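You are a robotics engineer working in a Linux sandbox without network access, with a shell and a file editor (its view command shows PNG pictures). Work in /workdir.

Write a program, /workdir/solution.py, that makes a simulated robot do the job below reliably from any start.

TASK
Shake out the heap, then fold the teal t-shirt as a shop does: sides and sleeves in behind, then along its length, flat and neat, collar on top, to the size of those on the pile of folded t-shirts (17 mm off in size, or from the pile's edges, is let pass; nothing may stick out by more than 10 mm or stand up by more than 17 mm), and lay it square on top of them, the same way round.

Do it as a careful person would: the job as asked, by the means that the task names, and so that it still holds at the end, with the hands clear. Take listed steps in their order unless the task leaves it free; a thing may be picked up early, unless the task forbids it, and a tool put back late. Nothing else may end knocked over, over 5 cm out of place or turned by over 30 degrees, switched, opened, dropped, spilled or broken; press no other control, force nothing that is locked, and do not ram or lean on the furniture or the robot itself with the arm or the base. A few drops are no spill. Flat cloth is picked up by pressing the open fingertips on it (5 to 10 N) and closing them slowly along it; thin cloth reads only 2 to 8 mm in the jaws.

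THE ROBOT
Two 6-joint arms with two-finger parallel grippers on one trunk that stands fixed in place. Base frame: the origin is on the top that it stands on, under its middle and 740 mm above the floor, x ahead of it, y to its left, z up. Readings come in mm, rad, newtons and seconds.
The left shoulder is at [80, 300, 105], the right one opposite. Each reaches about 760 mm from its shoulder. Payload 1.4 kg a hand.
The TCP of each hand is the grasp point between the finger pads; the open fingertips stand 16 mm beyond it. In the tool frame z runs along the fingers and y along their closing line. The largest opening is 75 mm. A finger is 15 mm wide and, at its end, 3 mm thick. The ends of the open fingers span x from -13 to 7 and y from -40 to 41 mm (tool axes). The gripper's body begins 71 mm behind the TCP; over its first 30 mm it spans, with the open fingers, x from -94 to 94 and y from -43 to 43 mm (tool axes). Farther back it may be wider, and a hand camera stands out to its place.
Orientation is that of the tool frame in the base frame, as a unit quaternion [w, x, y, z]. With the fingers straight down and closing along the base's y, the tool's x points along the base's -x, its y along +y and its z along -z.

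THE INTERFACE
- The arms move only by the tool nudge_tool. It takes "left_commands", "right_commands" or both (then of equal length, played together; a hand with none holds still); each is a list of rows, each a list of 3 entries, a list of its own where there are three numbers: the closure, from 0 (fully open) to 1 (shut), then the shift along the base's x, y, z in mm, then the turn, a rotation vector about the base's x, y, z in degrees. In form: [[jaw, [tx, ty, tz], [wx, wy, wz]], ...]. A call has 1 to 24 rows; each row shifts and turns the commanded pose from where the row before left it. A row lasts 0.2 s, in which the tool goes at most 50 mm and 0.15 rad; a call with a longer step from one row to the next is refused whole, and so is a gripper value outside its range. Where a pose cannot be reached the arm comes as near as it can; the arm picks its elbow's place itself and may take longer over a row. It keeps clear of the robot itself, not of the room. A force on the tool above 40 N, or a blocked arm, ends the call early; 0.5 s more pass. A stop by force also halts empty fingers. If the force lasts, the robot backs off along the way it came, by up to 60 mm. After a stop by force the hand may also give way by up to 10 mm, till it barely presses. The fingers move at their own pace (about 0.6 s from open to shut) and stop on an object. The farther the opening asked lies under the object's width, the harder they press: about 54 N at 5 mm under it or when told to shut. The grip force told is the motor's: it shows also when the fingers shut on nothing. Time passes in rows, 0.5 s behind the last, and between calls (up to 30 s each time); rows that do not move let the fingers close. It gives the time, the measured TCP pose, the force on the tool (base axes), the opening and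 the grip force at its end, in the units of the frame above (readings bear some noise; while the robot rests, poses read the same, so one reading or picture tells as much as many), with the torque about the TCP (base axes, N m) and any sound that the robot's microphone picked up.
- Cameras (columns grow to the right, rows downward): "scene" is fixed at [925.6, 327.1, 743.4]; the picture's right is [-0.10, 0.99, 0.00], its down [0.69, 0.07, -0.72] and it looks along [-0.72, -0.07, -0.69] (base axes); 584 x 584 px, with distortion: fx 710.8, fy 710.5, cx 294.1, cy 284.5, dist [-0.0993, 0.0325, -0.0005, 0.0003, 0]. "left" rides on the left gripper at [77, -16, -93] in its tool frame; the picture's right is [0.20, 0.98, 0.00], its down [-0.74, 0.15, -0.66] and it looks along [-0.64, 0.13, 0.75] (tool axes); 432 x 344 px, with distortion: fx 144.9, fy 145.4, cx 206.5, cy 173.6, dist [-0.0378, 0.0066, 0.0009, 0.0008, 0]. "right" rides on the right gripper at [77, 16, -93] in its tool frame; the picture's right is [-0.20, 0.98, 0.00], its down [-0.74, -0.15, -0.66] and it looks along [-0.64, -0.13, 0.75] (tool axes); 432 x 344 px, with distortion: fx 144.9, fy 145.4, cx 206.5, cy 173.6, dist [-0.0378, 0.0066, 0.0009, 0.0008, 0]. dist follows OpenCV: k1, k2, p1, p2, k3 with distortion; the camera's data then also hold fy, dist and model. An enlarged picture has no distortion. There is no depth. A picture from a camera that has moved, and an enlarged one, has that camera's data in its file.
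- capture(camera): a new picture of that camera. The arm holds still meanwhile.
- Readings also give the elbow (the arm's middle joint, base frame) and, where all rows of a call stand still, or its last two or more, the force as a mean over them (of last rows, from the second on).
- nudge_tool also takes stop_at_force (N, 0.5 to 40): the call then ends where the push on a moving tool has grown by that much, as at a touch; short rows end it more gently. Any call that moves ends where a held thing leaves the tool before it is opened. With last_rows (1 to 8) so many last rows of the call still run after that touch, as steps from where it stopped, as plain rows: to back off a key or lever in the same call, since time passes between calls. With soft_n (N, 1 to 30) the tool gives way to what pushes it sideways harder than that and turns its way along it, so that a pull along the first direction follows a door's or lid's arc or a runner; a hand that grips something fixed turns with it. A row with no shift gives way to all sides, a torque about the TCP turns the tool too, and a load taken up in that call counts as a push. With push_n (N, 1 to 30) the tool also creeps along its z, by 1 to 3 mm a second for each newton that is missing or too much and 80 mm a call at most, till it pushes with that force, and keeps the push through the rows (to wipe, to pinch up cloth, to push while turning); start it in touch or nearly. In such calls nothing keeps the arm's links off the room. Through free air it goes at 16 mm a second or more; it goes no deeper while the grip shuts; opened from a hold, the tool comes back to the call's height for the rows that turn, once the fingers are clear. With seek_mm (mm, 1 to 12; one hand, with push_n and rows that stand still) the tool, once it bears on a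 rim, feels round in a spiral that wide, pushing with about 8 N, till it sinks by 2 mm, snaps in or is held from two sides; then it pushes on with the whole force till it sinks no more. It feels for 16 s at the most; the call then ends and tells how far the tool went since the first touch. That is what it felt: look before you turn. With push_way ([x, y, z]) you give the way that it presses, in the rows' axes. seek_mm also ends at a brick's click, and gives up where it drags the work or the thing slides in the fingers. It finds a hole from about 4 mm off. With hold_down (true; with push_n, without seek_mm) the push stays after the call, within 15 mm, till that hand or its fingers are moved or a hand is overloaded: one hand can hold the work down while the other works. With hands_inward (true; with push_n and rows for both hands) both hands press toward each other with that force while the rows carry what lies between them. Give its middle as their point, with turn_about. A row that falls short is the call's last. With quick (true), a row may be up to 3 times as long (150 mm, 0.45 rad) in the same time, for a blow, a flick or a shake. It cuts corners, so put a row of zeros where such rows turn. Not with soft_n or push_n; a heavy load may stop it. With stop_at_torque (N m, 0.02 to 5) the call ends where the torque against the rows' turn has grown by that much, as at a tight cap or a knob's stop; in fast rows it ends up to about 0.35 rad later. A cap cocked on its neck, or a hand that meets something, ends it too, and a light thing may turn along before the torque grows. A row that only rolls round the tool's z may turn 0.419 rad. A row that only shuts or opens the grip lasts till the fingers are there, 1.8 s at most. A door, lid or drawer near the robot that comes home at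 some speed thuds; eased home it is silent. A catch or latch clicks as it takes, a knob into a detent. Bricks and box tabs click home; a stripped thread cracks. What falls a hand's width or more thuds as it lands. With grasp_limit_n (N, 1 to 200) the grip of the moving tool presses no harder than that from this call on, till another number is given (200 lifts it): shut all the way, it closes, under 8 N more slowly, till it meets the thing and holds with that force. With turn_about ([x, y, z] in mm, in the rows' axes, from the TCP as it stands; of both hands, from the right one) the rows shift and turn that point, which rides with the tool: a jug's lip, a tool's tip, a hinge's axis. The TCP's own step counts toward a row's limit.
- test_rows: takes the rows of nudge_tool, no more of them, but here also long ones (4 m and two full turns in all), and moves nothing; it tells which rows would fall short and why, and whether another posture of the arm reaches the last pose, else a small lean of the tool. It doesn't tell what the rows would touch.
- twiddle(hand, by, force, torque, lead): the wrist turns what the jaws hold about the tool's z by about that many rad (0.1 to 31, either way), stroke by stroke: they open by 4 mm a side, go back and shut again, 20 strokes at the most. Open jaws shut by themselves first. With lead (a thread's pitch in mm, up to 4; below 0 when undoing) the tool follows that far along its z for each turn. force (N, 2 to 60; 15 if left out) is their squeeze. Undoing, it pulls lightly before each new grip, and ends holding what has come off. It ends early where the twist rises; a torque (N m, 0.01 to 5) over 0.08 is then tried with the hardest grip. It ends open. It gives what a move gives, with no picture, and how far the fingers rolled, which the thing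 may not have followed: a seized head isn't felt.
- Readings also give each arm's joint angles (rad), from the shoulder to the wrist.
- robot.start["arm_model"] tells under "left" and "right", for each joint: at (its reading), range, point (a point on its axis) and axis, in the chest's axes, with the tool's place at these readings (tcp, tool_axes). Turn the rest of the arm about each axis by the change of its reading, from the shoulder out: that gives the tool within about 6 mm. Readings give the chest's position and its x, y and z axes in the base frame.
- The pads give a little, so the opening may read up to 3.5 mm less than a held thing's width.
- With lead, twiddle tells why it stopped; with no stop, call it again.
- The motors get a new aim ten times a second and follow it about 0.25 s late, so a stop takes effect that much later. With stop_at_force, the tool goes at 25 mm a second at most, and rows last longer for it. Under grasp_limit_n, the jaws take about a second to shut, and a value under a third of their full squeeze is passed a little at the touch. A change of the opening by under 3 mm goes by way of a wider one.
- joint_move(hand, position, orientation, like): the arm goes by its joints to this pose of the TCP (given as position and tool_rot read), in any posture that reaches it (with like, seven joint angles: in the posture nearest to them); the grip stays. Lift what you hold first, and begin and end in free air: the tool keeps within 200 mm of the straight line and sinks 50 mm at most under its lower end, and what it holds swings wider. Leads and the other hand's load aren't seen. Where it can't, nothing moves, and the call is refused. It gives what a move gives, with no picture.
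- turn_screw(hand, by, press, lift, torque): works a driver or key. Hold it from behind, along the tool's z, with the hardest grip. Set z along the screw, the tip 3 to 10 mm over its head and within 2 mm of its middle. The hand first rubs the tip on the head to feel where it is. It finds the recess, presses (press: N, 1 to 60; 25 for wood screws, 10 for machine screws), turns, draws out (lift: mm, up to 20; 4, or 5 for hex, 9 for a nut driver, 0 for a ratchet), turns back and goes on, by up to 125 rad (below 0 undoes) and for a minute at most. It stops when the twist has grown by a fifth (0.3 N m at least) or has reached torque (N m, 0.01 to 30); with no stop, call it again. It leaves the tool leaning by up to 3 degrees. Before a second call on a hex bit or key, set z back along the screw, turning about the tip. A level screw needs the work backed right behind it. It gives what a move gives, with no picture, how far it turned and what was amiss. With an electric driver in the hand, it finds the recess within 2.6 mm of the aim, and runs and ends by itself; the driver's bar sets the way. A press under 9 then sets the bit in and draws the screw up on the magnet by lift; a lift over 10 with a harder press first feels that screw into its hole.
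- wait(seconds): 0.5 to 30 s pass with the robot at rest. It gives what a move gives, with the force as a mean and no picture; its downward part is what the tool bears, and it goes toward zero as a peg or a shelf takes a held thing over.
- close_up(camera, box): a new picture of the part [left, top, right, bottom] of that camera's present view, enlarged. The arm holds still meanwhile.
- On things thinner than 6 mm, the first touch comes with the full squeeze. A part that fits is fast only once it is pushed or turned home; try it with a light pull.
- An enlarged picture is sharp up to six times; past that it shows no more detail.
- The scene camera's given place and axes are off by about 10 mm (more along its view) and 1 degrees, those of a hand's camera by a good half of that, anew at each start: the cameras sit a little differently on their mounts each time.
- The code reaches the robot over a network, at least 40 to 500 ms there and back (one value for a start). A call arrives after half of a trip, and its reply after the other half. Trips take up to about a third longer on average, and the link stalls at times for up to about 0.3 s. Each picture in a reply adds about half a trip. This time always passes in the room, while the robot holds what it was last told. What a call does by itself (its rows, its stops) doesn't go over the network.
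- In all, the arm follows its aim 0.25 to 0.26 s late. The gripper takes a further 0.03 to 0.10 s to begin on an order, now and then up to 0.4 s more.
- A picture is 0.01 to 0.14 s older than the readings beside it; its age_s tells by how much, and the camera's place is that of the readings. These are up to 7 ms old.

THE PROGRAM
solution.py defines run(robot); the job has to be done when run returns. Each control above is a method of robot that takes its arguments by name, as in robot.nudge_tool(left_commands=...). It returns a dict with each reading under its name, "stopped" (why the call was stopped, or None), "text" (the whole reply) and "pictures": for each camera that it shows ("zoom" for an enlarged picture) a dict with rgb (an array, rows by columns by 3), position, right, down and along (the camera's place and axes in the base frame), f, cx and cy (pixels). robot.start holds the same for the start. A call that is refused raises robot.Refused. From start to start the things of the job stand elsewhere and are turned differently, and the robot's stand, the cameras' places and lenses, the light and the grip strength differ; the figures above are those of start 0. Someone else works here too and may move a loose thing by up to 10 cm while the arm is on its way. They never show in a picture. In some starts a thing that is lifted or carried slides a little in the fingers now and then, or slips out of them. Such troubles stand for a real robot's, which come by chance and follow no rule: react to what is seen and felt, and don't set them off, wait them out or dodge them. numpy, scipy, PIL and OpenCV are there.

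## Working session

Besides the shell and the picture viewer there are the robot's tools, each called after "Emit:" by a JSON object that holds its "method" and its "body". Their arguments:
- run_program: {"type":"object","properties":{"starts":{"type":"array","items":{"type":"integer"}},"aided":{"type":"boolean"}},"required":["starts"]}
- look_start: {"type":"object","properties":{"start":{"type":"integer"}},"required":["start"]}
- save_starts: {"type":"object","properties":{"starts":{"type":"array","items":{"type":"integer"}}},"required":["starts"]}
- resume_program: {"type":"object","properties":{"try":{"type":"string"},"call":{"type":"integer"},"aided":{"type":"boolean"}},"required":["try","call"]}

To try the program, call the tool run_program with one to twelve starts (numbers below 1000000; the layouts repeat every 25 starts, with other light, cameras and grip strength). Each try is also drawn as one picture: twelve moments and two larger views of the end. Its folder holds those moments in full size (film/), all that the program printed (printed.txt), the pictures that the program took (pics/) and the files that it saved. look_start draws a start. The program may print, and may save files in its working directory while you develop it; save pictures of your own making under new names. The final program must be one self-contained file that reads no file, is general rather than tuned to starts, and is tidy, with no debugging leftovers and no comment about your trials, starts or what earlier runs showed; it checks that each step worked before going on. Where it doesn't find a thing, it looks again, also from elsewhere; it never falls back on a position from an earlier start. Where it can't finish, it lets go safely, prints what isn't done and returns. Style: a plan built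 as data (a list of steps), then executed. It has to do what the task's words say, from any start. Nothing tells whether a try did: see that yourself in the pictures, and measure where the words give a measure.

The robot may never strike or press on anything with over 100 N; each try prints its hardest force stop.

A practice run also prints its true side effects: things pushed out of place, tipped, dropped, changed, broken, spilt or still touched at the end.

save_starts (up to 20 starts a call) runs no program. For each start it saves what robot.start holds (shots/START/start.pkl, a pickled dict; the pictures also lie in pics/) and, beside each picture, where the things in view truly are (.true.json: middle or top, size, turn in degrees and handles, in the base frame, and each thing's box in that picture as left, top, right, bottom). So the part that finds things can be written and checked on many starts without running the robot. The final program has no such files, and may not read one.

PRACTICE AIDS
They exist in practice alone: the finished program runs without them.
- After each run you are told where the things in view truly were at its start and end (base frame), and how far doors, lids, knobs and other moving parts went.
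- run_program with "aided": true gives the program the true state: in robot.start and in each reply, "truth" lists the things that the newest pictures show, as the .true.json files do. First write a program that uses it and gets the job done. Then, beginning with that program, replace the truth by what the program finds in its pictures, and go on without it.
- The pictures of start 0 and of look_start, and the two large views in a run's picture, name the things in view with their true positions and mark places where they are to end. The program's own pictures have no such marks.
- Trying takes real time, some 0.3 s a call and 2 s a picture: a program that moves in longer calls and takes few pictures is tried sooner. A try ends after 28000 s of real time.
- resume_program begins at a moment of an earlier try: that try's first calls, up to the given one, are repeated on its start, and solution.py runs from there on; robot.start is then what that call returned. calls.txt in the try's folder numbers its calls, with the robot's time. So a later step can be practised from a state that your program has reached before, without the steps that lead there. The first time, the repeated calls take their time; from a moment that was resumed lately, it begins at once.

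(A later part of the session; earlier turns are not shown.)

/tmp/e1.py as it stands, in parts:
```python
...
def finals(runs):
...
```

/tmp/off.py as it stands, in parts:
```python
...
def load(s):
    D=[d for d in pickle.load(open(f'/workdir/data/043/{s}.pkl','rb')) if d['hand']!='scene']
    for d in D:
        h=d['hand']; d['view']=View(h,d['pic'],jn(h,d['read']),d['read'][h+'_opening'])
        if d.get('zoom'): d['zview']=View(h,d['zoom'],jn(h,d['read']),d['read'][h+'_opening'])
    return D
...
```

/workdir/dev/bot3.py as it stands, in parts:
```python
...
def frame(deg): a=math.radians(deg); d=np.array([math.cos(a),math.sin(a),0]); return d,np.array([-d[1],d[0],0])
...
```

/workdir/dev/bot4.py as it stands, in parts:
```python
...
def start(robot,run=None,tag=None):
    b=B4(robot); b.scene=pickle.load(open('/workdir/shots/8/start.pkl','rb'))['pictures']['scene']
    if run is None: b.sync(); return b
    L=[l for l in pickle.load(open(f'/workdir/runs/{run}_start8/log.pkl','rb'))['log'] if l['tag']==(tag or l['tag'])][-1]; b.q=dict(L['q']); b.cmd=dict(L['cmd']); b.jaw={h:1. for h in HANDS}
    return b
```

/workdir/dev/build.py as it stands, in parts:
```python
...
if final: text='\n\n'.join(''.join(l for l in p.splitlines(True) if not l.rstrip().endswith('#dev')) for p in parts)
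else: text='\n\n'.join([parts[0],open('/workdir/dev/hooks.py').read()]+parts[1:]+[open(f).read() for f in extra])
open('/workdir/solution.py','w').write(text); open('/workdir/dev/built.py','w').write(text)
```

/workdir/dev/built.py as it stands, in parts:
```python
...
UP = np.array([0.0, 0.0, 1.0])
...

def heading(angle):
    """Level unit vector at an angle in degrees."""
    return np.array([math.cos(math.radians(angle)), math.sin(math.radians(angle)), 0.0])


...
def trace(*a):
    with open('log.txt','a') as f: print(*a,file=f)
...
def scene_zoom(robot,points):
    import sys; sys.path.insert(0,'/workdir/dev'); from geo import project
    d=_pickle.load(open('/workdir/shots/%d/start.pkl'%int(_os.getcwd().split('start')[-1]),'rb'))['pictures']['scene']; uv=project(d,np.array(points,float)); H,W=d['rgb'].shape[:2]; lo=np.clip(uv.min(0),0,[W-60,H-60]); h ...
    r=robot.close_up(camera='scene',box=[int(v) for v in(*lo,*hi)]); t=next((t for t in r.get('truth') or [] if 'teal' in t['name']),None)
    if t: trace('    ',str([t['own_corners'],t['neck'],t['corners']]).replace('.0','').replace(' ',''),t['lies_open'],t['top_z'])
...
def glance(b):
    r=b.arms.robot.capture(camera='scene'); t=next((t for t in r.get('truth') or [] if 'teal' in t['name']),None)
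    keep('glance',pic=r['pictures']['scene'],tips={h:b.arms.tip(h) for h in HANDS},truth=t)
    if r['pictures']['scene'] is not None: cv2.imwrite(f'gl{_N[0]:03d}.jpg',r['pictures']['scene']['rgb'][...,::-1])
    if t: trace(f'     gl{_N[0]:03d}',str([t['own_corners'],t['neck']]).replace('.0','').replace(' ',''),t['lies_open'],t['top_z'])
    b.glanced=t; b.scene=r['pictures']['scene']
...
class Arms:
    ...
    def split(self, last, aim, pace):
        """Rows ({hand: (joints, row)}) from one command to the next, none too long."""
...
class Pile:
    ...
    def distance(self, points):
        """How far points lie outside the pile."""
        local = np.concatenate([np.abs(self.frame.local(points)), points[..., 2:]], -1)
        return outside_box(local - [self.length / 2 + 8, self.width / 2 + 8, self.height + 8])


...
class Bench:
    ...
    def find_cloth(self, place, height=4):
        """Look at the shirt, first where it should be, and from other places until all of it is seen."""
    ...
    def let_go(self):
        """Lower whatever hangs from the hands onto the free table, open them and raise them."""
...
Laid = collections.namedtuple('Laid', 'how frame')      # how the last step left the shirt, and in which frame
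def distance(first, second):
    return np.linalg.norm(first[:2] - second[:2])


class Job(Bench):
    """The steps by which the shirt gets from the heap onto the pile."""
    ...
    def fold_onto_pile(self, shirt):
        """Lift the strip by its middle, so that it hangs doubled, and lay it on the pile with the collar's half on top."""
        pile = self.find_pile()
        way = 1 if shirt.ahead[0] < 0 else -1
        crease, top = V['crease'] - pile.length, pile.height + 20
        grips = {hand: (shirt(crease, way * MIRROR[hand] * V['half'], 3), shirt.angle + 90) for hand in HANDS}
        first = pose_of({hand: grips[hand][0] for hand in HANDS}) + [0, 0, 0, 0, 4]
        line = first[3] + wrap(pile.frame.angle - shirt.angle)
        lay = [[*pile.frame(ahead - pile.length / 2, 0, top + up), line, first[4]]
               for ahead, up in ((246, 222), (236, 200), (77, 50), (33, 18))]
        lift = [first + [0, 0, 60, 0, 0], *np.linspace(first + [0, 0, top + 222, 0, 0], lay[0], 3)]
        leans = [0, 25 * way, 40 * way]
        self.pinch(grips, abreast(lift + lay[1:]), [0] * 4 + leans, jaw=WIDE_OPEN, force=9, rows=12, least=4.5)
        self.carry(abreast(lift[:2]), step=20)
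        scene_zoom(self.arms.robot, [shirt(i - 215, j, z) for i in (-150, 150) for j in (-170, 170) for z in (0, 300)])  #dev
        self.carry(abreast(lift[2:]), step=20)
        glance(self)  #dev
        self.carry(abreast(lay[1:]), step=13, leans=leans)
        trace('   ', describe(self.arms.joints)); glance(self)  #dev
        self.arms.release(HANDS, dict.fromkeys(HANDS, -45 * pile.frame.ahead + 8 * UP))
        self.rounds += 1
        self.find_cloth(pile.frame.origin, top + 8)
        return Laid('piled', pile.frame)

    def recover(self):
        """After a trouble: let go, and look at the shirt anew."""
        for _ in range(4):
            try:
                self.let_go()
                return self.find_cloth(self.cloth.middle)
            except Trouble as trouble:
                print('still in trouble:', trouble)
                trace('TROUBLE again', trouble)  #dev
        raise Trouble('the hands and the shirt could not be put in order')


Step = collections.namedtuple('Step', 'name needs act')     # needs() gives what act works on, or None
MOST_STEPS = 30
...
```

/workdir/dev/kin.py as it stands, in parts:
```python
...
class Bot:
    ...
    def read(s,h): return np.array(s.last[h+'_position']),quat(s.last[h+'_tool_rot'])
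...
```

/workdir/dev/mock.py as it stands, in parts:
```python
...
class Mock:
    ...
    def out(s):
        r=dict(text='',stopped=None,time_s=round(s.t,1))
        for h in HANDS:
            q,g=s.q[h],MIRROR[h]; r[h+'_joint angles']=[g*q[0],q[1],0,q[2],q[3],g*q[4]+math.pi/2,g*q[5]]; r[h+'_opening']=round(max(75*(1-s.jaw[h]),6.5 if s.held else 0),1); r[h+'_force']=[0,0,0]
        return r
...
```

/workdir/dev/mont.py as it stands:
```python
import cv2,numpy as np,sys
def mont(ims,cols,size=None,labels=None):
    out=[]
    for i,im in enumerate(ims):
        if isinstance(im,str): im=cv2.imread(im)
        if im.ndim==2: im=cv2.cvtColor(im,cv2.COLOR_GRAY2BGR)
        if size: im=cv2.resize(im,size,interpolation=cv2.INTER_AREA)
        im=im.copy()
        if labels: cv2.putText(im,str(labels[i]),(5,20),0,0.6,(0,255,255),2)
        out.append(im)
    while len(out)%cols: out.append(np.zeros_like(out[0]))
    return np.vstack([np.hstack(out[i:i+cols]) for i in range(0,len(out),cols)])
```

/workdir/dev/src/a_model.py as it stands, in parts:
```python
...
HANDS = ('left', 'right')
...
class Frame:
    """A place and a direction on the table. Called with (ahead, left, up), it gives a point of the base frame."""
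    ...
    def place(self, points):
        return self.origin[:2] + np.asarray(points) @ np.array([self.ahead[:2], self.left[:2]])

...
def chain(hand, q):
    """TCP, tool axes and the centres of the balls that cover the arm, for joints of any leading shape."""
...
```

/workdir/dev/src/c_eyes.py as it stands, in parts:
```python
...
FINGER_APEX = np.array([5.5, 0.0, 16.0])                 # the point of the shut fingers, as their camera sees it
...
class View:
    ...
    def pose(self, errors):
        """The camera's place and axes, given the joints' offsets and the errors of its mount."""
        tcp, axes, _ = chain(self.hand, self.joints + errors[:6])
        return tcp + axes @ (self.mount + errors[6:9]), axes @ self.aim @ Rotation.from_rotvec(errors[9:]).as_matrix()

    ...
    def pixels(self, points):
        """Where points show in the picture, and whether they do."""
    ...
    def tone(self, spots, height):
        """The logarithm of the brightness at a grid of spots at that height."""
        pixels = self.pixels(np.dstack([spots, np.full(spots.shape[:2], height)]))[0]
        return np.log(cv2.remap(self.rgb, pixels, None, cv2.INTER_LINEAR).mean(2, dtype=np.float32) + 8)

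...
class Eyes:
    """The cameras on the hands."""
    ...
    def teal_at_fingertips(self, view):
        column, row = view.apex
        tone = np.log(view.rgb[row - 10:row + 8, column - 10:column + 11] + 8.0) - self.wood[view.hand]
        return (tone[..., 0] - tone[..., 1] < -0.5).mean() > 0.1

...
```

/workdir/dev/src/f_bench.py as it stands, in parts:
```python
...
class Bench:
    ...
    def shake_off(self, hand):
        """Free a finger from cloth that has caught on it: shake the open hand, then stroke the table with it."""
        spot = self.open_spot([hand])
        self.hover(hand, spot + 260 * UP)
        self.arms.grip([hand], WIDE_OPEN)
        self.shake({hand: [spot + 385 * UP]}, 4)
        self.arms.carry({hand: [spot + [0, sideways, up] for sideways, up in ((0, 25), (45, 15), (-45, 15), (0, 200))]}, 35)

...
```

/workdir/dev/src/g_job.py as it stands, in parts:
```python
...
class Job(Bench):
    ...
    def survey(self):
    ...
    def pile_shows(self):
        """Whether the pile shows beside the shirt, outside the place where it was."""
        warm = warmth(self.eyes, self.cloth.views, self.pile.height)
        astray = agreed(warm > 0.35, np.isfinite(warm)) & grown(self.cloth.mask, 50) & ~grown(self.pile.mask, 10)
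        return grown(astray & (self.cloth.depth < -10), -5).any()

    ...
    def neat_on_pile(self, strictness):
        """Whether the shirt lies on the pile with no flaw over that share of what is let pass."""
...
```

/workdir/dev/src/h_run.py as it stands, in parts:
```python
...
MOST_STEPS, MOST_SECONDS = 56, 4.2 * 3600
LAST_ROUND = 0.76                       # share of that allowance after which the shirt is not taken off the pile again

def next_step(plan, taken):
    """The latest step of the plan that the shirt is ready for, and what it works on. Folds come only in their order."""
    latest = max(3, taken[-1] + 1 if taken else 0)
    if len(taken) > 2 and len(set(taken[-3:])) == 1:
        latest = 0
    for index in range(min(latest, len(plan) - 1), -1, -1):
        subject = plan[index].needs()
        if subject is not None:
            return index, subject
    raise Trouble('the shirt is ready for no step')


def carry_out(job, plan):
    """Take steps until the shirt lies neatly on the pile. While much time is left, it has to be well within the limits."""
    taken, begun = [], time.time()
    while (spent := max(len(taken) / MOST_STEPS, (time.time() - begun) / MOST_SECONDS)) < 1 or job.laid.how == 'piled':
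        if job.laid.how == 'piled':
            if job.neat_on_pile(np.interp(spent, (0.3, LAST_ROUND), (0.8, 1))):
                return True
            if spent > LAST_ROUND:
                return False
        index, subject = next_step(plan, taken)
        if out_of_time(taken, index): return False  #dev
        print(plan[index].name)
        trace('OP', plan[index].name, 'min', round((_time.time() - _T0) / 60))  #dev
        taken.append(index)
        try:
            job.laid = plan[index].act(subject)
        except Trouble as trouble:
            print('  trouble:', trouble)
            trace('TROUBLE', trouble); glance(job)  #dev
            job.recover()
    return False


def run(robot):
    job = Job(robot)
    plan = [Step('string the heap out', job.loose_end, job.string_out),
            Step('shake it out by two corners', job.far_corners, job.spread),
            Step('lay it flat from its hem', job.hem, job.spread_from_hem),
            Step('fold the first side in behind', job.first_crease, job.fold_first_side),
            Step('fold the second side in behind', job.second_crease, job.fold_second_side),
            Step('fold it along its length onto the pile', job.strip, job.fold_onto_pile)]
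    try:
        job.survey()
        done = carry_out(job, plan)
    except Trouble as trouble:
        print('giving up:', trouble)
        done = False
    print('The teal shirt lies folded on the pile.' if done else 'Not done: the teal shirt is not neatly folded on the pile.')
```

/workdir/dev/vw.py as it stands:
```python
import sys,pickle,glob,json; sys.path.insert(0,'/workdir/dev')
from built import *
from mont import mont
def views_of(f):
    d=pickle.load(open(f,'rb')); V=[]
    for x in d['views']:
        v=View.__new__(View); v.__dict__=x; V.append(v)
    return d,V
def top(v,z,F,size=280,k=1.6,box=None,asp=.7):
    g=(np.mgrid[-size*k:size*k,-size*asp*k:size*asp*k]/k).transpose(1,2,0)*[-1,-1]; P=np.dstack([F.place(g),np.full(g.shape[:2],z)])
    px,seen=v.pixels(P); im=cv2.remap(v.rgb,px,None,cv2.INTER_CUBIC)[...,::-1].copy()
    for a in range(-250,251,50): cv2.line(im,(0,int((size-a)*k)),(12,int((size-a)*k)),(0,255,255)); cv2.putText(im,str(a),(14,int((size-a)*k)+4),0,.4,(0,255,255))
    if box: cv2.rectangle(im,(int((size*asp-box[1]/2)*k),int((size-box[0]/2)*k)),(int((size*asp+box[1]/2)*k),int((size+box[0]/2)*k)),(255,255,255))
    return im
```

```bash
cd /workdir/dev; cat > /tmp/ed3.py <<'E'
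import sys; sys.path.insert(0,'/tmp'); from sub import sub
sub('a_model','''def heading(angle):''','''MISHAPS = (Trouble, ValueError, IndexError, cv2.error)      # the last three: a picture showed nothing to measure


def heading(angle):''')
f='/workdir/dev/src/h_run.py'; s=open(f).read()
a=s.index("def next_step("); b=s.index("def run(")
s=s[:a]+'''def next_step(plan, taken):
    """The latest step of the plan that the shirt is ready for, and what it works on. Folds come only in their order."""
    latest = min(max(3, taken[-1] + 1 if taken else 0), len(plan) - 1)
    if len(taken) > 2 and taken[-3] == taken[-2] == taken[-1] > 0:
        latest = 0
    return next((index, subject) for index in range(latest, -1, -1) if (subject := plan[index].needs()) is not None)


def carry_out(job, plan):
    """Take steps until the shirt lies neatly on the pile. While much time is left, it has to be well within the limits."""
    taken, begun = [], time.time()
    for count in range(MOST_STEPS + 1):
        spent, piled = max(count / MOST_STEPS, (time.time() - begun) / MOST_SECONDS), job.laid.how == 'piled'
        try:
            if piled and job.neat_on_pile(np.interp(spent, (0.3, LAST_ROUND), (0.8, 1))):
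                return True
            if spent >= (LAST_ROUND if piled else 1):
                break
            index, subject = next_step(plan, taken)
            if out_of_time(taken, index): return False  #dev
            print(plan[index].name)
            trace('OP', plan[index].name, 'min', round((_time.time() - _T0) / 60))  #dev
            taken.append(index)
            job.laid = plan[index].act(subject)
        except MISHAPS as trouble:
            print('  trouble:', trouble)
            trace('TROUBLE', trouble if isinstance(trouble, Trouble) else __import__('traceback').format_exc()); glance(job)  #dev
            job.recover()
    return False


'''+s[b:]
s=s.replace("""    except Trouble as trouble:
        print('giving up:', trouble)
        done = False
""","""    except MISHAPS as trouble:
        print('giving up:', trouble)
        trace('GIVING UP', __import__('traceback').format_exc())  #dev
        done = False
        with contextlib.suppress(*MISHAPS):
            job.let_go()
""")
open(f,'w').write(s)
sub('g_job',"""                return self.find_cloth(self.cloth.middle)
            except Trouble as trouble:
""","""                self.find_cloth(self.cloth.middle)
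                if distance(self.cloth.middle, self.pile.frame.origin) < 70:
                    self.laid = self.see_on_pile()
                elif self.laid.how == 'piled':
                    self.laid = Laid('heaped', None)
                return
            except MISHAPS as trouble:
""")
sub('g_job',"""        self.find_cloth(pile.frame.origin, top + 8)
        return Laid('piled', pile.frame)
""","""        return self.see_on_pile()

    def see_on_pile(self):
        self.find_cloth(self.pile.frame.origin, self.pile.height + 28)
        return Laid('piled', self.pile.frame)
""")
h=open('hooks.py').read()
h=h.replace("d=_pickle.load(open('/workdir/shots/%d/start.pkl'%int(_os.getcwd().split('start')[-1]),'rb'))['pictures']['scene']","d=robot.start['pictures']['scene']")
open('hooks.py','w').write(h)
E
python /tmp/ed3.py; cat > x_var.py <<'E'
_S=[25,27,29,30,36,38,40,41,44,47,48,49]; _i=_S.index(_START) if _START in _S else _START
_VS=[dict(skew=1,turn=1,half=44),dict(skew=2.5,turn=1.5,half=38),dict(skew=2.5,turn=0,half=44),dict(skew=1,turn=2.5,half=38)]
V.update(first=-13,second=-6.5,hem=-9.5,crease=-6,**_VS[_i%4])
def out_of_time(taken,index): return taken.count(5)>=2 or (_time.time()-_T0)/60>(80 if index>3 else 74 if index>2 else 66)
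_neat=Job.neat_on_pile
def _forced(self,strictness):
    trace('ACCEPT',_neat(self,strictness)); V.update(_VS[(_i+1+_i//4)%4]); trace('NEXT',V); return False
Job.neat_on_pile=_forced
_run=run
def run(robot):
    trace('VARIANT',V)
    try: _run(robot)
    except Exception:
        import traceback; trace('CRASH',traceback.format_exc())
    trace('END min',round((_time.time()-_T0)/60))
E
python build.py x_var.py; cat > /tmp/e4.py <<'E'
import sys; sys.path.insert(0,'/tmp'); from e1 import *
import built as B
B.trace=lambda *a:print('    ',*a); B.mark=B.final_look=lambda *a,**k:None
for name,e,P,c in finals(sys.argv[1:]):
    j=Job.__new__(Job); j.pile,j.cloth,j.eyes=P,c,e; print(name,'shows',j.pile_shows()); print('   ->',B._neat(j,.8))
E
(python /tmp/e4.py 055 056 > /tmp/e4.out 2>&1 &); python mock.py a; cat /tmp/e4.out; grep -c GAP /tmp/mock_start8/log.txt; grep "TROUBLE\|CRASH\|RESULT" -A3 /tmp/mock_start8/log.txt | head -20
```

```text
string the heap out
shake it out by two corners
lay it flat from its hem
fold the first side in behind
fold the second side in behind
fold it along its length onto the pile
  the shirt does not lie square on the pile
Not done: the teal shirt is not neatly folded on the pile.
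mock ok 53 s, robot 268 s, least gap 24
0
RESULT none -4,1,-2,-1 None False
ACCEPT False
NEXT {'first': -13, 'second': -6.5, 'hem': -9.5, 'crease': -6, 'skew': 2.5, 'turn': 1.5, 'half': 38}
END min 1
```

```bash
cd /workdir/dev; sleep 15; cat /tmp/e4.out | grep -v "off in size by\|does not lie" | paste - - - | cut -c1-220; cat > /tmp/e5.py <<'E'
import sys,glob; sys.path.insert(0,'/workdir/dev')
from vw import *
for k in (7,9,11,13,15):
    d,W=views_of(f'/workdir/data/056/17/k{k:03d}_cloth.pkl'); e=Eyes.__new__(Eyes); e.wood=d['wood']; out=[]
    for v in W:
        tcp,axes,_=chain(v.hand,v.joints); p,a=v.position,v.axes; v.position,v.axes=v.pose(np.zeros(12)); v.apex=np.round(v.pixels(tcp+axes@FINGER_APEX)[0]).astype(int)
        c,r=v.apex; tone=np.log(v.rgb[r-10:r+8,c-10:c+11]+8.0)-e.wood[v.hand]; out.append((v.hand[0],round(float((tone[...,0]-tone[...,1]<-.5).mean()),2),bool(e.teal_at_fingertips(v))))
    print(k,out)
import mock,built as B,os
os.chdir('/tmp/mock_start8'); B.calibrated=lambda views:{h:np.zeros(12) for h in HANDS}
m=mock.Mock([lambda:(Frame((490,146),0).place(np.array([(-90,0),(0,110),(90,0),(0,-120)],float)),None,4)]); j=B.Job(m); j.survey(); open('log.txt','w')
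for h in HANDS: j.shake_off(h); j.recover()
print(open('log.txt').read())
E
python /tmp/e5.py | cut -c1-200
```

```text
7 [('l', 0.73, True), ('r', 0.0, False), ('l', 0.74, True), ('r', 0.0, False), ('l', 0.65, True), ('r', 0.0, False), ('l', 0.62, True), ('r', 0.0, False)]
9 [('l', 0.59, True), ('r', 0.0, False), ('l', 0.6, True), ('r', 0.0, False), ('l', 0.39, True), ('r', 0.0, False), ('l', 0.48, True), ('r', 0.0, False)]
11 [('l', 0.56, True), ('r', 0.0, False), ('l', 0.51, True), ('r', 0.0, False), ('l', 0.68, True), ('r', 0.0, False), ('l', 0.63, True), ('r', 0.0, False)]
13 [('l', 0.69, True), ('r', 0.0, False), ('l', 0.65, True), ('r', 0.0, False), ('l', 0.69, True), ('r', 0.0, False), ('l', 0.69, True), ('r', 0.0, False)]
15 [('l', 0.67, True), ('r', 0.0, False), ('l', 0.68, True), ('r', 0.0, False), ('l', 0.72, True), ('r', 0.0, False), ('l', 0.61, True), ('r', 0.0, False)]
  hover.travel t=35.0 r1 | r 341,-402,417 e -7,3,8 F 0,0,0 op 0.0  
  hover.travel t=40.5 r0 | l 440,197,282 e -4,9,22 F 0,0,0 op 0.0  
  hover.travel t=42.0 r0 | l 453,185,262 e 9,-3,2 F 0,0,0 op 0.0  
  shake_off.grip t=42.9 r0 | l 453,185,262 e 9,-3,2 F 0,0,0 op 75.0  
  shake_off.shake t=48.2 r0 | l 440,187,248 e -4,-1,-12 F 0,0,0 op 75.0  
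  shake_off.carry t=52.9 r0 | l 445,189,199 e 1,1,-1 F 0,0,0 op 75.0  
  overlook.travel t=58.4 r0 | l 375,254,390 e 9,-15,-19 F 0,0,0 op 0.0 | r 348,-172,404 e 26,-32,-6 F 0,0,0 op 0.0 gap 287  
  overlook.travel t=59.9 r0 | l 358,268,417 e -8,-1,8 F 0,0,0 op 0.0 | r 329,-136,404 e 7,4,-6 F 0,0,0 op 0.0 gap 288  
SEEN k004 area 21008 mid 490,143 print None 
  hover.travel t=63.4 r1 | l 355,413,403 e 6,7,-6 F 0,0,0 op 0.0  
  hover.travel t=68.9 r0 | r 332,112,289 e 20,-38,29 F 0,0,0 op 0.0  
  hover.travel t=70.4 r0 | r 316,158,262 e 4,8,2 F 0,0,0 op 0.0  
  shake_off.grip t=71.3 r0 | r 316,158,262 e 4,8,2 F 0,0,0 op 75.0  
  shake_off.shake t=76.6 r0 | r 309,148,245 e -3,-2,-15 F 0,0,0 op 75.0  
  shake_off.carry t=82.1 r0 | r 310,151,197 e -1,1,-3 F 0,0,0 op 75.0  
  overlook.travel t=87.6 r0 | l 359,285,417 e -7,16,8 F 0,0,0 op 0.0 | r 329,-103,396 e 7,36,-13 F 0,0,0 op 0.0 gap 278  
  overlook.travel t=89.1 r0 | l 358,266,417 e -8,-3,8 F 0,0,0 op 0.0 | r 315,-142,417 e -8,-3,8 F 0,0,0 op 0.0 gap 296  
SEEN k005 area 21048 mid 490,143 print None 
```

```bash
cd /workdir/dev; sleep 20; pgrep -f e4.py; cat /tmp/e4.out | grep -v "off in size by\|does not lie" | paste - - - | cut -c1-220
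```

```text
55/0 shows False	     RESULT back,right,front,left 8,16,2,4 size 10,19 bulges 9,5,6 ledges 0,10 hump 8.0 pile 217 176 31.5	   -> False
55/2 shows False	     RESULT back,right,front,left 10,-10,3,10 size 14,0 bulges 3,7,8 ledges 0,10 hump 6.0 pile 209 172 31.5	   -> False
55/4 shows False	     RESULT back,right,front,left 8,4,3,22 size 11,26 bulges 15,11,7 ledges 0,0 hump 8.0 pile 215 175 31.5	   -> False
55/5 shows False	     RESULT back,right,front,left 2,1,-1,15 size 1,16 bulges 3,12,3 ledges 0,0 hump 8.0 pile 217 176 31.5	   -> False
55/11 shows False	     RESULT back,right,front,left 1,-11,6,7 size 8,-4 bulges 4,8,1 ledges 0,0 hump 12.0 pile 217 175 31.5	   -> True
55/13 shows False	     RESULT back,right,front,left 3,-12,2,-3 size 4,-15 bulges 5,4,5 ledges 0,0 hump 6.0 pile 213 175 31.5	   -> False
55/15 shows False	     RESULT back,right,front,left 8,21,-3,-4 size 5,17 bulges 15,3,4 ledges 10,0 hump 8.0 pile 218 176 31.5	   -> False
55/16 shows False	     RESULT back,right,front,left 5,-14,-1,0 size 4,-15 bulges 2,6,2 ledges 0,0 hump 10.0 pile 218 175 31.5	   -> False
55/19 shows True	     RESULT none -5,8,-1,-3 0.9831048893968445 True	   -> False
55/22 shows False	     RESULT back,right,front,left 12,-2,6,14 size 18,12 bulges 9,5,12 ledges 6,0 hump 8.0 pile 218 176 31.5	   -> False
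56/1 shows False	     RESULT back,right,front,left 3,8,3,-2 size 6,6 bulges 8,4,2 ledges 0,0 hump 6.0 pile 217 178 31.5	   -> True
56/3 shows False	     RESULT back,right,front,left -1,4,-1,-2 size -2,2 bulges 11,6,2 ledges 0,7 hump 8.0 pile 215 178 31.5	   -> False
56/6 shows False	     RESULT back,right,front,left -2,16,-1,0 size -3,16 bulges 10,7,3 ledges 0,0 hump 8.0 pile 214 178 31.5	   -> False
56/7 shows False	     RESULT back,right,front,left -4,14,0,-3 size -4,11 bulges 12,3,2 ledges 0,0 hump 12.0 pile 220 177 31.5	   -> False
56/9 shows False	     RESULT back,right,front,left -5,21,-1,2 size -6,23 bulges 11,8,2 ledges 0,0 hump 8.0 pile 219 173 31.5	   -> False
56/10 shows False	     RESULT back,right,front,left -6,2,5,-11 size -2,-9 bulges 6,4,3 ledges 0,0 hump 10.0 pile 215 175 31.5	   -> True
56/12 shows False	     RESULT back,right,front,left -6,22,4,3 size -2,25 bulges 14,10,2 ledges 0,21 hump 10.0 pile 215 174 31.5	   -> False
56/14 shows False	     RESULT back,right,front,left 3,17,-1,-1 size 2,16 bulges 7,9,4 ledges 0,11 hump 14.0 pile 214 176 31.5	   -> False
56/18 shows False	     RESULT back,right,front,left 3,-4,1,1 size 4,-3 bulges 2,3,4 ledges 0,6 hump 10.0 pile 220 179 31.5	   -> True
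56/20 shows False	     RESULT back,right,front,left -2,10,5,-1 size 3,9 bulges 6,7,2 ledges 0,7 hump 10.0 pile 220 178 31.5	   -> True
56/23 shows False	     RESULT none 12,20,-1,-6 0.939873371309825 False	   -> False
```

Emit:
{"method": "run_program", "body": {"starts": [25,27,29,30,36,38,40,41,44,47,48,49], "aided": true}}

```text
start 25: the program ran to its end; ended at 828 s after 408 calls; force stops 0; side effects: none; picture: runs/057_start25/film.png
truly, at the start (base frame, mm): teal t-shirt middle [490.0, 146.0, 32.0], its own corners (two of the hem, then the upper outer ends) [[430.0, 198.0, 1.0], [488.0, 154.0, 1.0], [455.0, 42.0, 1.0], [505.0, 239.0, 1.0]], the middle of its top edge [533.0, 71.0, 5.0], 20% lying open; folded orange t-shirt middle [248.0, -123.0, 31.0], turned 37.0 degrees; folded blue t-shirt middle [244.0, -114.0, 10.0], turned 34.0 degrees; lid middle [212.0, 622.0, 126.0], turned 45.0 degrees; pickle crock middle [212.0, 622.0, 61.0], turned 45.0 degrees; stone mortar middle [99.0, 523.0, 45.0], turned 45.0 degrees
truly, at the end (base frame, mm): teal t-shirt middle [259.0, 239.0, 17.0], its own corners (two of the hem, then the upper outer ends) [[115.0, 69.0, 21.0], [326.0, 132.0, 12.0], [331.0, 469.0, 4.0], [178.0, 107.0, 23.0]], the middle of its top edge [282.0, 228.0, 35.0], 35% lying open; folded orange t-shirt middle [248.0, -124.0, 31.0], turned 37.0 degrees; folded blue t-shirt middle [244.0, -114.0, 10.0], turned 34.0 degrees
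string the heap out
shake it out by two corners
lay it flat from its hem
fold the first side in behind
fold the second side in behind
fold it along its length onto the pile
  off in size by 17 mm, off the pile's edges by 9 mm, sticks out by 9 mm, stands up by 4 mm
string the heap out
string the heap out
string the heap out
string the heap out
string the heap out
string the heap out
shake it out by two corners
string the heap out
shake it out by two corners
Not done: the teal shirt is not neatly folded on the pile.

start 27: the program ran to its end; ended at 833 s after 428 calls; force stops 0; side effects: none; picture: runs/057_start27/film.png
truly, at the start (base frame, mm): teal t-shirt middle [490.0, 146.0, 32.0], its own corners (two of the hem, then the upper outer ends) [[430.0, 198.0, 1.0], [488.0, 154.0, 1.0], [455.0, 42.0, 1.0], [505.0, 239.0, 1.0]], the middle of its top edge [533.0, 71.0, 5.0], 20% lying open; folded orange t-shirt middle [259.0, -157.0, 31.0], turned 23.0 degrees; folded blue t-shirt middle [250.0, -153.0, 10.0], turned 20.0 degrees; lid middle [212.0, 622.0, 126.0], turned 45.0 degrees; pickle crock middle [212.0, 622.0, 61.0], turned 45.0 degrees; stone mortar middle [99.0, 523.0, 45.0], turned 45.0 degrees
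truly, at the end (base frame, mm): teal t-shirt middle [392.0, 311.0, 17.0], its own corners (two of the hem, then the upper outer ends) [[512.0, 214.0, 2.0], [411.0, 162.0, 2.0], [352.0, 162.0, 43.0], [424.0, 434.0, 21.0]], the middle of its top edge [466.0, 390.0, 2.0], 34% lying open; folded orange t-shirt middle [259.0, -157.0, 31.0], turned 23.0 degrees; lid middle [212.0, 622.0, 126.0], turned 45.0 degrees; folded blue t-shirt middle [250.0, -153.0, 10.0], turned 20.0 degrees
string the heap out
shake it out by two corners
lay it flat from its hem
fold the first side in behind
fold the second side in behind
fold it along its length onto the pile
  off in size by 9 mm, off the pile's edges by 6 mm, sticks out by 9 mm, stands up by 8 mm
string the heap out
string the heap out
shake it out by two corners
shake it out by two corners
lay it flat from its hem
string the heap out
shake it out by two corners
string the heap out
string the heap out
string the heap out
Not done: the teal shirt is not neatly folded on the pile.

start 29: the program ran to its end; ended at 740 s after 390 calls; force stops 0; side effects: none; picture: runs/057_start29/film.png
truly, at the start (base frame, mm): teal t-shirt middle [490.0, 146.0, 32.0], its own corners (two of the hem, then the upper outer ends) [[430.0, 198.0, 1.0], [488.0, 154.0, 1.0], [455.0, 42.0, 1.0], [505.0, 239.0, 1.0]], the middle of its top edge [533.0, 71.0, 5.0], 20% lying open; folded orange t-shirt middle [257.0, -171.0, 31.0], turned 60.0 degrees; folded blue t-shirt middle [242.0, -173.0, 10.0], turned 58.0 degrees; lid middle [212.0, 622.0, 126.0], turned 45.0 degrees; pickle crock middle [212.0, 622.0, 61.0], turned 45.0 degrees; stone mortar middle [99.0, 523.0, 45.0], turned 45.0 degrees
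truly, at the end (base frame, mm): teal t-shirt middle [264.0, -180.0, 59.0], its own corners (two of the hem, then the upper outer ends) [[145.0, -194.0, 54.0], [259.0, -95.0, 62.0], [227.0, -214.0, 61.0], [269.0, -118.0, 66.0]], the middle of its top edge [170.0, -123.0, 43.0], 25% lying open; folded orange t-shirt middle [257.0, -171.0, 31.0], turned 60.0 degrees; folded blue t-shirt middle [242.0, -173.0, 10.0], turned 58.0 degrees
string the heap out
shake it out by two corners
shake it out by two corners
lay it flat from its hem
fold the first side in behind
fold the second side in behind
fold it along its length onto the pile
  off in size by 10 mm, off the pile's edges by 8 mm, sticks out by 8 mm, stands up by 12 mm
string the heap out
string the heap out
shake it out by two corners
shake it out by two corners
lay it flat from its hem
fold the first side in behind
fold the second side in behind
fold it along its length onto the pile
  off in size by 5 mm, off the pile's edges by 5 mm, sticks out by 11 mm, stands up by 8 mm
Not done: the teal shirt is not neatly folded on the pile.

start 30: the program ran to its end; ended at 803 s after 420 calls; force stops 0; side effects: none; picture: runs/057_start30/film.png
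truly, at the start (base frame, mm): teal t-shirt middle [490.0, 146.0, 32.0], its own corners (two of the hem, then the upper outer ends) [[430.0, 198.0, 1.0], [488.0, 154.0, 1.0], [455.0, 42.0, 1.0], [505.0, 239.0, 1.0]], the middle of its top edge [533.0, 71.0, 5.0], 20% lying open; folded orange t-shirt middle [270.0, -171.0, 31.0], turned 56.0 degrees; folded blue t-shirt middle [253.0, -172.0, 10.0], turned 53.0 degrees; lid middle [212.0, 622.0, 126.0], turned 45.0 degrees; pickle crock middle [212.0, 622.0, 61.0], turned 45.0 degrees; stone mortar middle [99.0, 523.0, 45.0], turned 45.0 degrees
truly, at the end (base frame, mm): teal t-shirt middle [422.0, 226.0, 16.0], its own corners (two of the hem, then the upper outer ends) [[421.0, -7.0, 2.0], [409.0, 122.0, 2.0], [429.0, 271.0, 30.0], [330.0, 142.0, 34.0]], the middle of its top edge [428.0, 354.0, 34.0], 36% lying open; folded orange t-shirt middle [270.0, -171.0, 31.0], turned 56.0 degrees; folded blue t-shirt middle [253.0, -172.0, 10.0], turned 53.0 degrees
string the heap out
shake it out by two corners
shake it out by two corners
lay it flat from its hem
fold the first side in behind
fold the second side in behind
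fold it along its length onto the pile
  off in size by 17 mm, off the pile's edges by 10 mm, sticks out by 11 mm, stands up by 12 mm
string the heap out
string the heap out
shake it out by two corners
string the heap out
shake it out by two corners
string the heap out
shake it out by two corners
lay it flat from its hem
string the heap out
Not done: the teal shirt is not neatly folded on the pile.

start 36: the program ran to its end; ended at 826 s after 435 calls; force stops 0; side effects: none; picture: runs/057_start36/film.png
truly, at the start (base frame, mm): teal t-shirt middle [472.0, 137.0, 32.0], its own corners (two of the hem, then the upper outer ends) [[531.0, 84.0, 1.0], [474.0, 129.0, 1.0], [507.0, 241.0, 1.0], [457.0, 44.0, 1.0]], the middle of its top edge [429.0, 212.0, 5.0], 21% lying open; folded orange t-shirt middle [262.0, -156.0, 31.0], turned 39.0 degrees; folded blue t-shirt middle [257.0, -147.0, 10.0], turned 37.0 degrees; lid middle [212.0, 622.0, 126.0], turned 45.0 degrees; pickle crock middle [212.0, 622.0, 61.0], turned 45.0 degrees; stone mortar middle [99.0, 523.0, 45.0], turned 45.0 degrees
truly, at the end (base frame, mm): teal t-shirt middle [290.0, 255.0, 14.0], its own corners (two of the hem, then the upper outer ends) [[138.0, 58.0, 18.0], [213.0, 158.0, 16.0], [396.0, 405.0, 10.0], [407.0, 171.0, 1.0]], the middle of its top edge [355.0, 397.0, 2.0], 40% lying open; folded orange t-shirt middle [263.0, -164.0, 31.0], turned 37.0 degrees; folded blue t-shirt middle [258.0, -151.0, 10.0], turned 35.0 degrees
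string the heap out
shake it out by two corners
shake it out by two corners
lay it flat from its hem
fold the first side in behind
fold the second side in behind
fold it along its length onto the pile
  off in size by 16 mm, off the pile's edges by 14 mm, sticks out by 16 mm, stands up by 8 mm
string the heap out
string the heap out
string the heap out
shake it out by two corners
string the heap out
shake it out by two corners
string the heap out
string the heap out
shake it out by two corners
Not done: the teal shirt is not neatly folded on the pile.

start 38: the program ran to its end; ended at 843 s after 383 calls; force stops 0; side effects: none; picture: runs/057_start38/film.png
truly, at the start (base frame, mm): teal t-shirt middle [472.0, 137.0, 32.0], its own corners (two of the hem, then the upper outer ends) [[531.0, 84.0, 1.0], [474.0, 129.0, 1.0], [507.0, 241.0, 1.0], [457.0, 44.0, 1.0]], the middle of its top edge [429.0, 212.0, 5.0], 21% lying open; folded orange t-shirt middle [253.0, -120.0, 31.0], turned 73.0 degrees; folded blue t-shirt middle [245.0, -119.0, 10.0], turned 71.0 degrees; lid middle [212.0, 622.0, 126.0], turned 45.0 degrees; pickle crock middle [212.0, 622.0, 61.0], turned 45.0 degrees; stone mortar middle [99.0, 523.0, 45.0], turned 45.0 degrees
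truly, at the end (base frame, mm): teal t-shirt middle [394.0, 248.0, 13.0], its own corners (two of the hem, then the upper outer ends) [[304.0, 49.0, 12.0], [315.0, 79.0, 11.0], [511.0, 292.0, 2.0], [443.0, 261.0, 1.0]], the middle of its top edge [383.0, 388.0, 3.0], 52% lying open; folded orange t-shirt middle [250.0, -100.0, 31.0], turned 62.0 degrees; folded blue t-shirt middle [237.0, -127.0, 10.0], turned 66.0 degrees
string the heap out
shake it out by two corners
string the heap out
shake it out by two corners
shake it out by two corners
lay it flat from its hem
fold the first side in behind
fold the second side in behind
fold it along its length onto the pile
  off in size by 10 mm, off the pile's edges by 6 mm, sticks out by 5 mm, stands up by 10 mm
string the heap out
string the heap out
string the heap out
shake it out by two corners
shake it out by two corners
Not done: the teal shirt is not neatly folded on the pile.

start 40: the program ran to its end; ended at 743 s after 397 calls; force stops 0; side effects: none; picture: runs/057_start40/film.png
truly, at the start (base frame, mm): teal t-shirt middle [490.0, 146.0, 32.0], its own corners (two of the hem, then the upper outer ends) [[430.0, 198.0, 1.0], [488.0, 154.0, 1.0], [455.0, 42.0, 1.0], [505.0, 239.0, 1.0]], the middle of its top edge [533.0, 71.0, 5.0], 20% lying open; folded orange t-shirt middle [222.0, -110.0, 31.0], turned 21.0 degrees; folded blue t-shirt middle [212.0, -107.0, 10.0], turned 19.0 degrees; lid middle [212.0, 622.0, 126.0], turned 45.0 degrees; pickle crock middle [212.0, 622.0, 61.0], turned 45.0 degrees; stone mortar middle [99.0, 523.0, 45.0], turned 45.0 degrees
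truly, at the end (base frame, mm): teal t-shirt middle [384.0, 368.0, 17.0], its own corners (two of the hem, then the upper outer ends) [[361.0, 144.0, 9.0], [354.0, 223.0, 35.0], [433.0, 461.0, 17.0], [472.0, 390.0, 5.0]], the middle of its top edge [448.0, 396.0, 10.0], 27% lying open; lid middle [212.0, 622.0, 126.0], turned 45.0 degrees; folded orange t-shirt middle [222.0, -110.0, 31.0], turned 21.0 degrees; folded blue t-shirt middle [212.0, -107.0, 10.0], turned 19.0 degrees; pickle crock middle [212.0, 622.0, 61.0], turned 45.0 degrees
string the heap out
shake it out by two corners
  trouble: an arm fell short
shake it out by two corners
shake it out by two corners
string the heap out
shake it out by two corners
string the heap out
shake it out by two corners
string the heap out
string the heap out
string the heap out
string the heap out
string the heap out
string the heap out
Not done: the teal shirt is not neatly folded on the pile.

start 41: the program ran to its end; ended at 851 s after 405 calls; force stops 0; side effects: none; picture: runs/057_start41/film.png
truly, at the start (base frame, mm): teal t-shirt middle [490.0, 146.0, 32.0], its own corners (two of the hem, then the upper outer ends) [[430.0, 198.0, 1.0], [488.0, 154.0, 1.0], [455.0, 42.0, 1.0], [505.0, 239.0, 1.0]], the middle of its top edge [533.0, 71.0, 5.0], 20% lying open; folded orange t-shirt middle [219.0, -107.0, 31.0], turned 38.0 degrees; folded blue t-shirt middle [215.0, -98.0, 10.0], turned 36.0 degrees; lid middle [212.0, 622.0, 126.0], turned 45.0 degrees; pickle crock middle [212.0, 622.0, 61.0], turned 45.0 degrees; stone mortar middle [99.0, 523.0, 45.0], turned 45.0 degrees
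truly, at the end (base frame, mm): teal t-shirt middle [223.0, -117.0, 56.0], its own corners (two of the hem, then the upper outer ends) [[139.0, -73.0, 52.0], [211.0, 8.0, 49.0], [176.0, -100.0, 59.0], [211.0, -66.0, 56.0]], the middle of its top edge [158.0, -24.0, 43.0], 27% lying open; folded orange t-shirt middle [219.0, -108.0, 31.0], turned 38.0 degrees; folded blue t-shirt middle [215.0, -98.0, 10.0], turned 36.0 degrees
string the heap out
shake it out by two corners
fold the first side in behind
fold the second side in behind
fold it along its length onto the pile
  off in size by 17 mm, off the pile's edges by 10 mm, sticks out by 6 mm, stands up by 10 mm
string the heap out
string the heap out
shake it out by two corners
string the heap out
string the heap out
shake it out by two corners
lay it flat from its hem
fold the first side in behind
fold the second side in behind
fold it along its length onto the pile
  off in size by 14 mm, off the pile's edges by 8 mm, sticks out by 11 mm, stands up by 8 mm
Not done: the teal shirt is not neatly folded on the pile.

start 44: the program ran to its end; ended at 875 s after 404 calls; force stops 0; side effects: none; picture: runs/057_start44/film.png
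truly, at the start (base frame, mm): teal t-shirt middle [490.0, 146.0, 32.0], its own corners (two of the hem, then the upper outer ends) [[430.0, 198.0, 1.0], [488.0, 154.0, 1.0], [455.0, 42.0, 1.0], [505.0, 239.0, 1.0]], the middle of its top edge [533.0, 71.0, 5.0], 20% lying open; folded orange t-shirt middle [258.0, -188.0, 31.0], turned 56.0 degrees; folded blue t-shirt middle [242.0, -189.0, 10.0], turned 53.0 degrees; lid middle [212.0, 622.0, 126.0], turned 45.0 degrees; pickle crock middle [212.0, 622.0, 61.0], turned 45.0 degrees; stone mortar middle [99.0, 523.0, 45.0], turned 45.0 degrees
truly, at the end (base frame, mm): teal t-shirt middle [296.0, 259.0, 13.0], its own corners (two of the hem, then the upper outer ends) [[325.0, 332.0, 1.0], [337.0, 472.0, 12.0], [475.0, 294.0, 12.0], [140.0, 71.0, 10.0]], the middle of its top edge [326.0, 95.0, 4.0], 50% lying open; folded orange t-shirt middle [258.0, -188.0, 31.0], turned 56.0 degrees; folded blue t-shirt middle [242.0, -189.0, 10.0], turned 53.0 degrees
string the heap out
shake it out by two corners
shake it out by two corners
lay it flat from its hem
fold the first side in behind
fold the second side in behind
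fold it along its length onto the pile
  off in size by 8 mm, off the pile's edges by 8 mm, sticks out by 9 mm, stands up by 22 mm
string the heap out
string the heap out
shake it out by two corners
string the heap out
shake it out by two corners
lay it flat from its hem
string the heap out
shake it out by two corners
Not done: the teal shirt is not neatly folded on the pile.

start 47: the program ran to its end; ended at 859 s after 377 calls; force stops 0; side effects: none; picture: runs/057_start47/film.png
truly, at the start (base frame, mm): teal t-shirt middle [490.0, 146.0, 32.0], its own corners (two of the hem, then the upper outer ends) [[430.0, 198.0, 1.0], [488.0, 154.0, 1.0], [455.0, 42.0, 1.0], [505.0, 239.0, 1.0]], the middle of its top edge [533.0, 71.0, 5.0], 20% lying open; folded orange t-shirt middle [245.0, -135.0, 31.0], turned 32.0 degrees; folded blue t-shirt middle [239.0, -127.0, 10.0], turned 29.0 degrees; lid middle [212.0, 622.0, 126.0], turned 45.0 degrees; pickle crock middle [212.0, 622.0, 61.0], turned 45.0 degrees; stone mortar middle [99.0, 523.0, 45.0], turned 45.0 degrees
truly, at the end (base frame, mm): teal t-shirt middle [308.0, 263.0, 11.0], its own corners (two of the hem, then the upper outer ends) [[303.0, 336.0, 2.0], [298.0, 493.0, 12.0], [496.0, 302.0, 10.0], [144.0, 88.0, 11.0]], the middle of its top edge [353.0, 104.0, 7.0], 55% lying open; folded orange t-shirt middle [245.0, -135.0, 31.0], turned 32.0 degrees; folded blue t-shirt middle [239.0, -127.0, 10.0], turned 29.0 degrees
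string the heap out
shake it out by two corners
lay it flat from its hem
fold the first side in behind
fold the second side in behind
fold it along its length onto the pile
  off in size by 5 mm, off the pile's edges by 5 mm, sticks out by 8 mm, stands up by 12 mm
string the heap out
string the heap out
shake it out by two corners
string the heap out
shake it out by two corners
lay it flat from its hem
string the heap out
shake it out by two corners
Not done: the teal shirt is not neatly folded on the pile.

start 48: the program ran to its end; ended at 930 s after 405 calls; force stops 0; side effects: none; picture: runs/057_start48/film.png
truly, at the start (base frame, mm): teal t-shirt middle [472.0, 137.0, 32.0], its own corners (two of the hem, then the upper outer ends) [[531.0, 84.0, 1.0], [474.0, 129.0, 1.0], [507.0, 241.0, 1.0], [457.0, 44.0, 1.0]], the middle of its top edge [429.0, 212.0, 5.0], 21% lying open; folded orange t-shirt middle [251.0, -115.0, 31.0], turned 77.0 degrees; folded blue t-shirt middle [243.0, -115.0, 10.0], turned 74.0 degrees
truly, at the end (base frame, mm): teal t-shirt middle [264.0, -115.0, 60.0], its own corners (two of the hem, then the upper outer ends) [[176.0, -113.0, 51.0], [190.0, -46.0, 51.0], [212.0, -140.0, 67.0], [208.0, -82.0, 66.0]], the middle of its top edge [163.0, -66.0, 43.0], 26% lying open; folded orange t-shirt middle [251.0, -115.0, 31.0], turned 77.0 degrees; folded blue t-shirt middle [243.0, -115.0, 10.0], turned 74.0 degrees
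string the heap out
shake it out by two corners
shake it out by two corners
lay it flat from its hem
fold the first side in behind
fold the second side in behind
fold it along its length onto the pile
  off in size by 12 mm, off the pile's edges by 18 mm, sticks out by 9 mm, stands up by 8 mm
string the heap out
string the heap out
shake it out by two corners
shake it out by two corners
lay it flat from its hem
fold the first side in behind
fold the second side in behind
fold it along its length onto the pile
  off in size by 15 mm, off the pile's edges by 21 mm, sticks out by 13 mm, stands up by 10 mm
Not done: the teal shirt is not neatly folded on the pile.

start 49: the program ran to its end; ended at 885 s after 402 calls; force stops 0; side effects: none; picture: runs/057_start49/film.png
truly, at the start (base frame, mm): teal t-shirt middle [163.0, -131.0, 32.0], its own corners (two of the hem, then the upper outer ends) [[84.0, -135.0, 1.0], [156.0, -126.0, 1.0], [212.0, -229.0, 1.0], [108.0, -54.0, 1.0]], the middle of its top edge [247.0, -153.0, 5.0], 21% lying open; folded orange t-shirt middle [244.0, 195.0, 31.0], turned -83.0 degrees; folded blue t-shirt middle [256.0, 205.0, 10.0], turned -86.0 degrees; lid middle [690.0, -290.0, 126.0], turned -90.0 degrees; pickle crock middle [690.0, -290.0, 61.0], turned -90.0 degrees; stone mortar middle [700.0, -140.0, 45.0], turned -90.0 degrees
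truly, at the end (base frame, mm): teal t-shirt middle [263.0, -158.0, 9.0], its own corners (two of the hem, then the upper outer ends) [[128.0, 3.0, 21.0], [341.0, -23.0, 8.0], [365.0, -348.0, 9.0], [364.0, -19.0, 3.0]], the middle of its top edge [356.0, -274.0, 2.0], 48% lying open; folded orange t-shirt middle [244.0, 195.0, 31.0], turned -83.0 degrees; folded blue t-shirt middle [256.0, 205.0, 10.0], turned -86.0 degrees
string the heap out
shake it out by two corners
shake it out by two corners
lay it flat from its hem
fold the first side in behind
fold the second side in behind
fold it along its length onto the pile
  the shirt does not lie square on the pile
string the heap out
string the heap out
shake it out by two corners
shake it out by two corners
lay it flat from its hem
string the heap out
shake it out by two corners
Not done: the teal shirt is not neatly folded on the pile.
```

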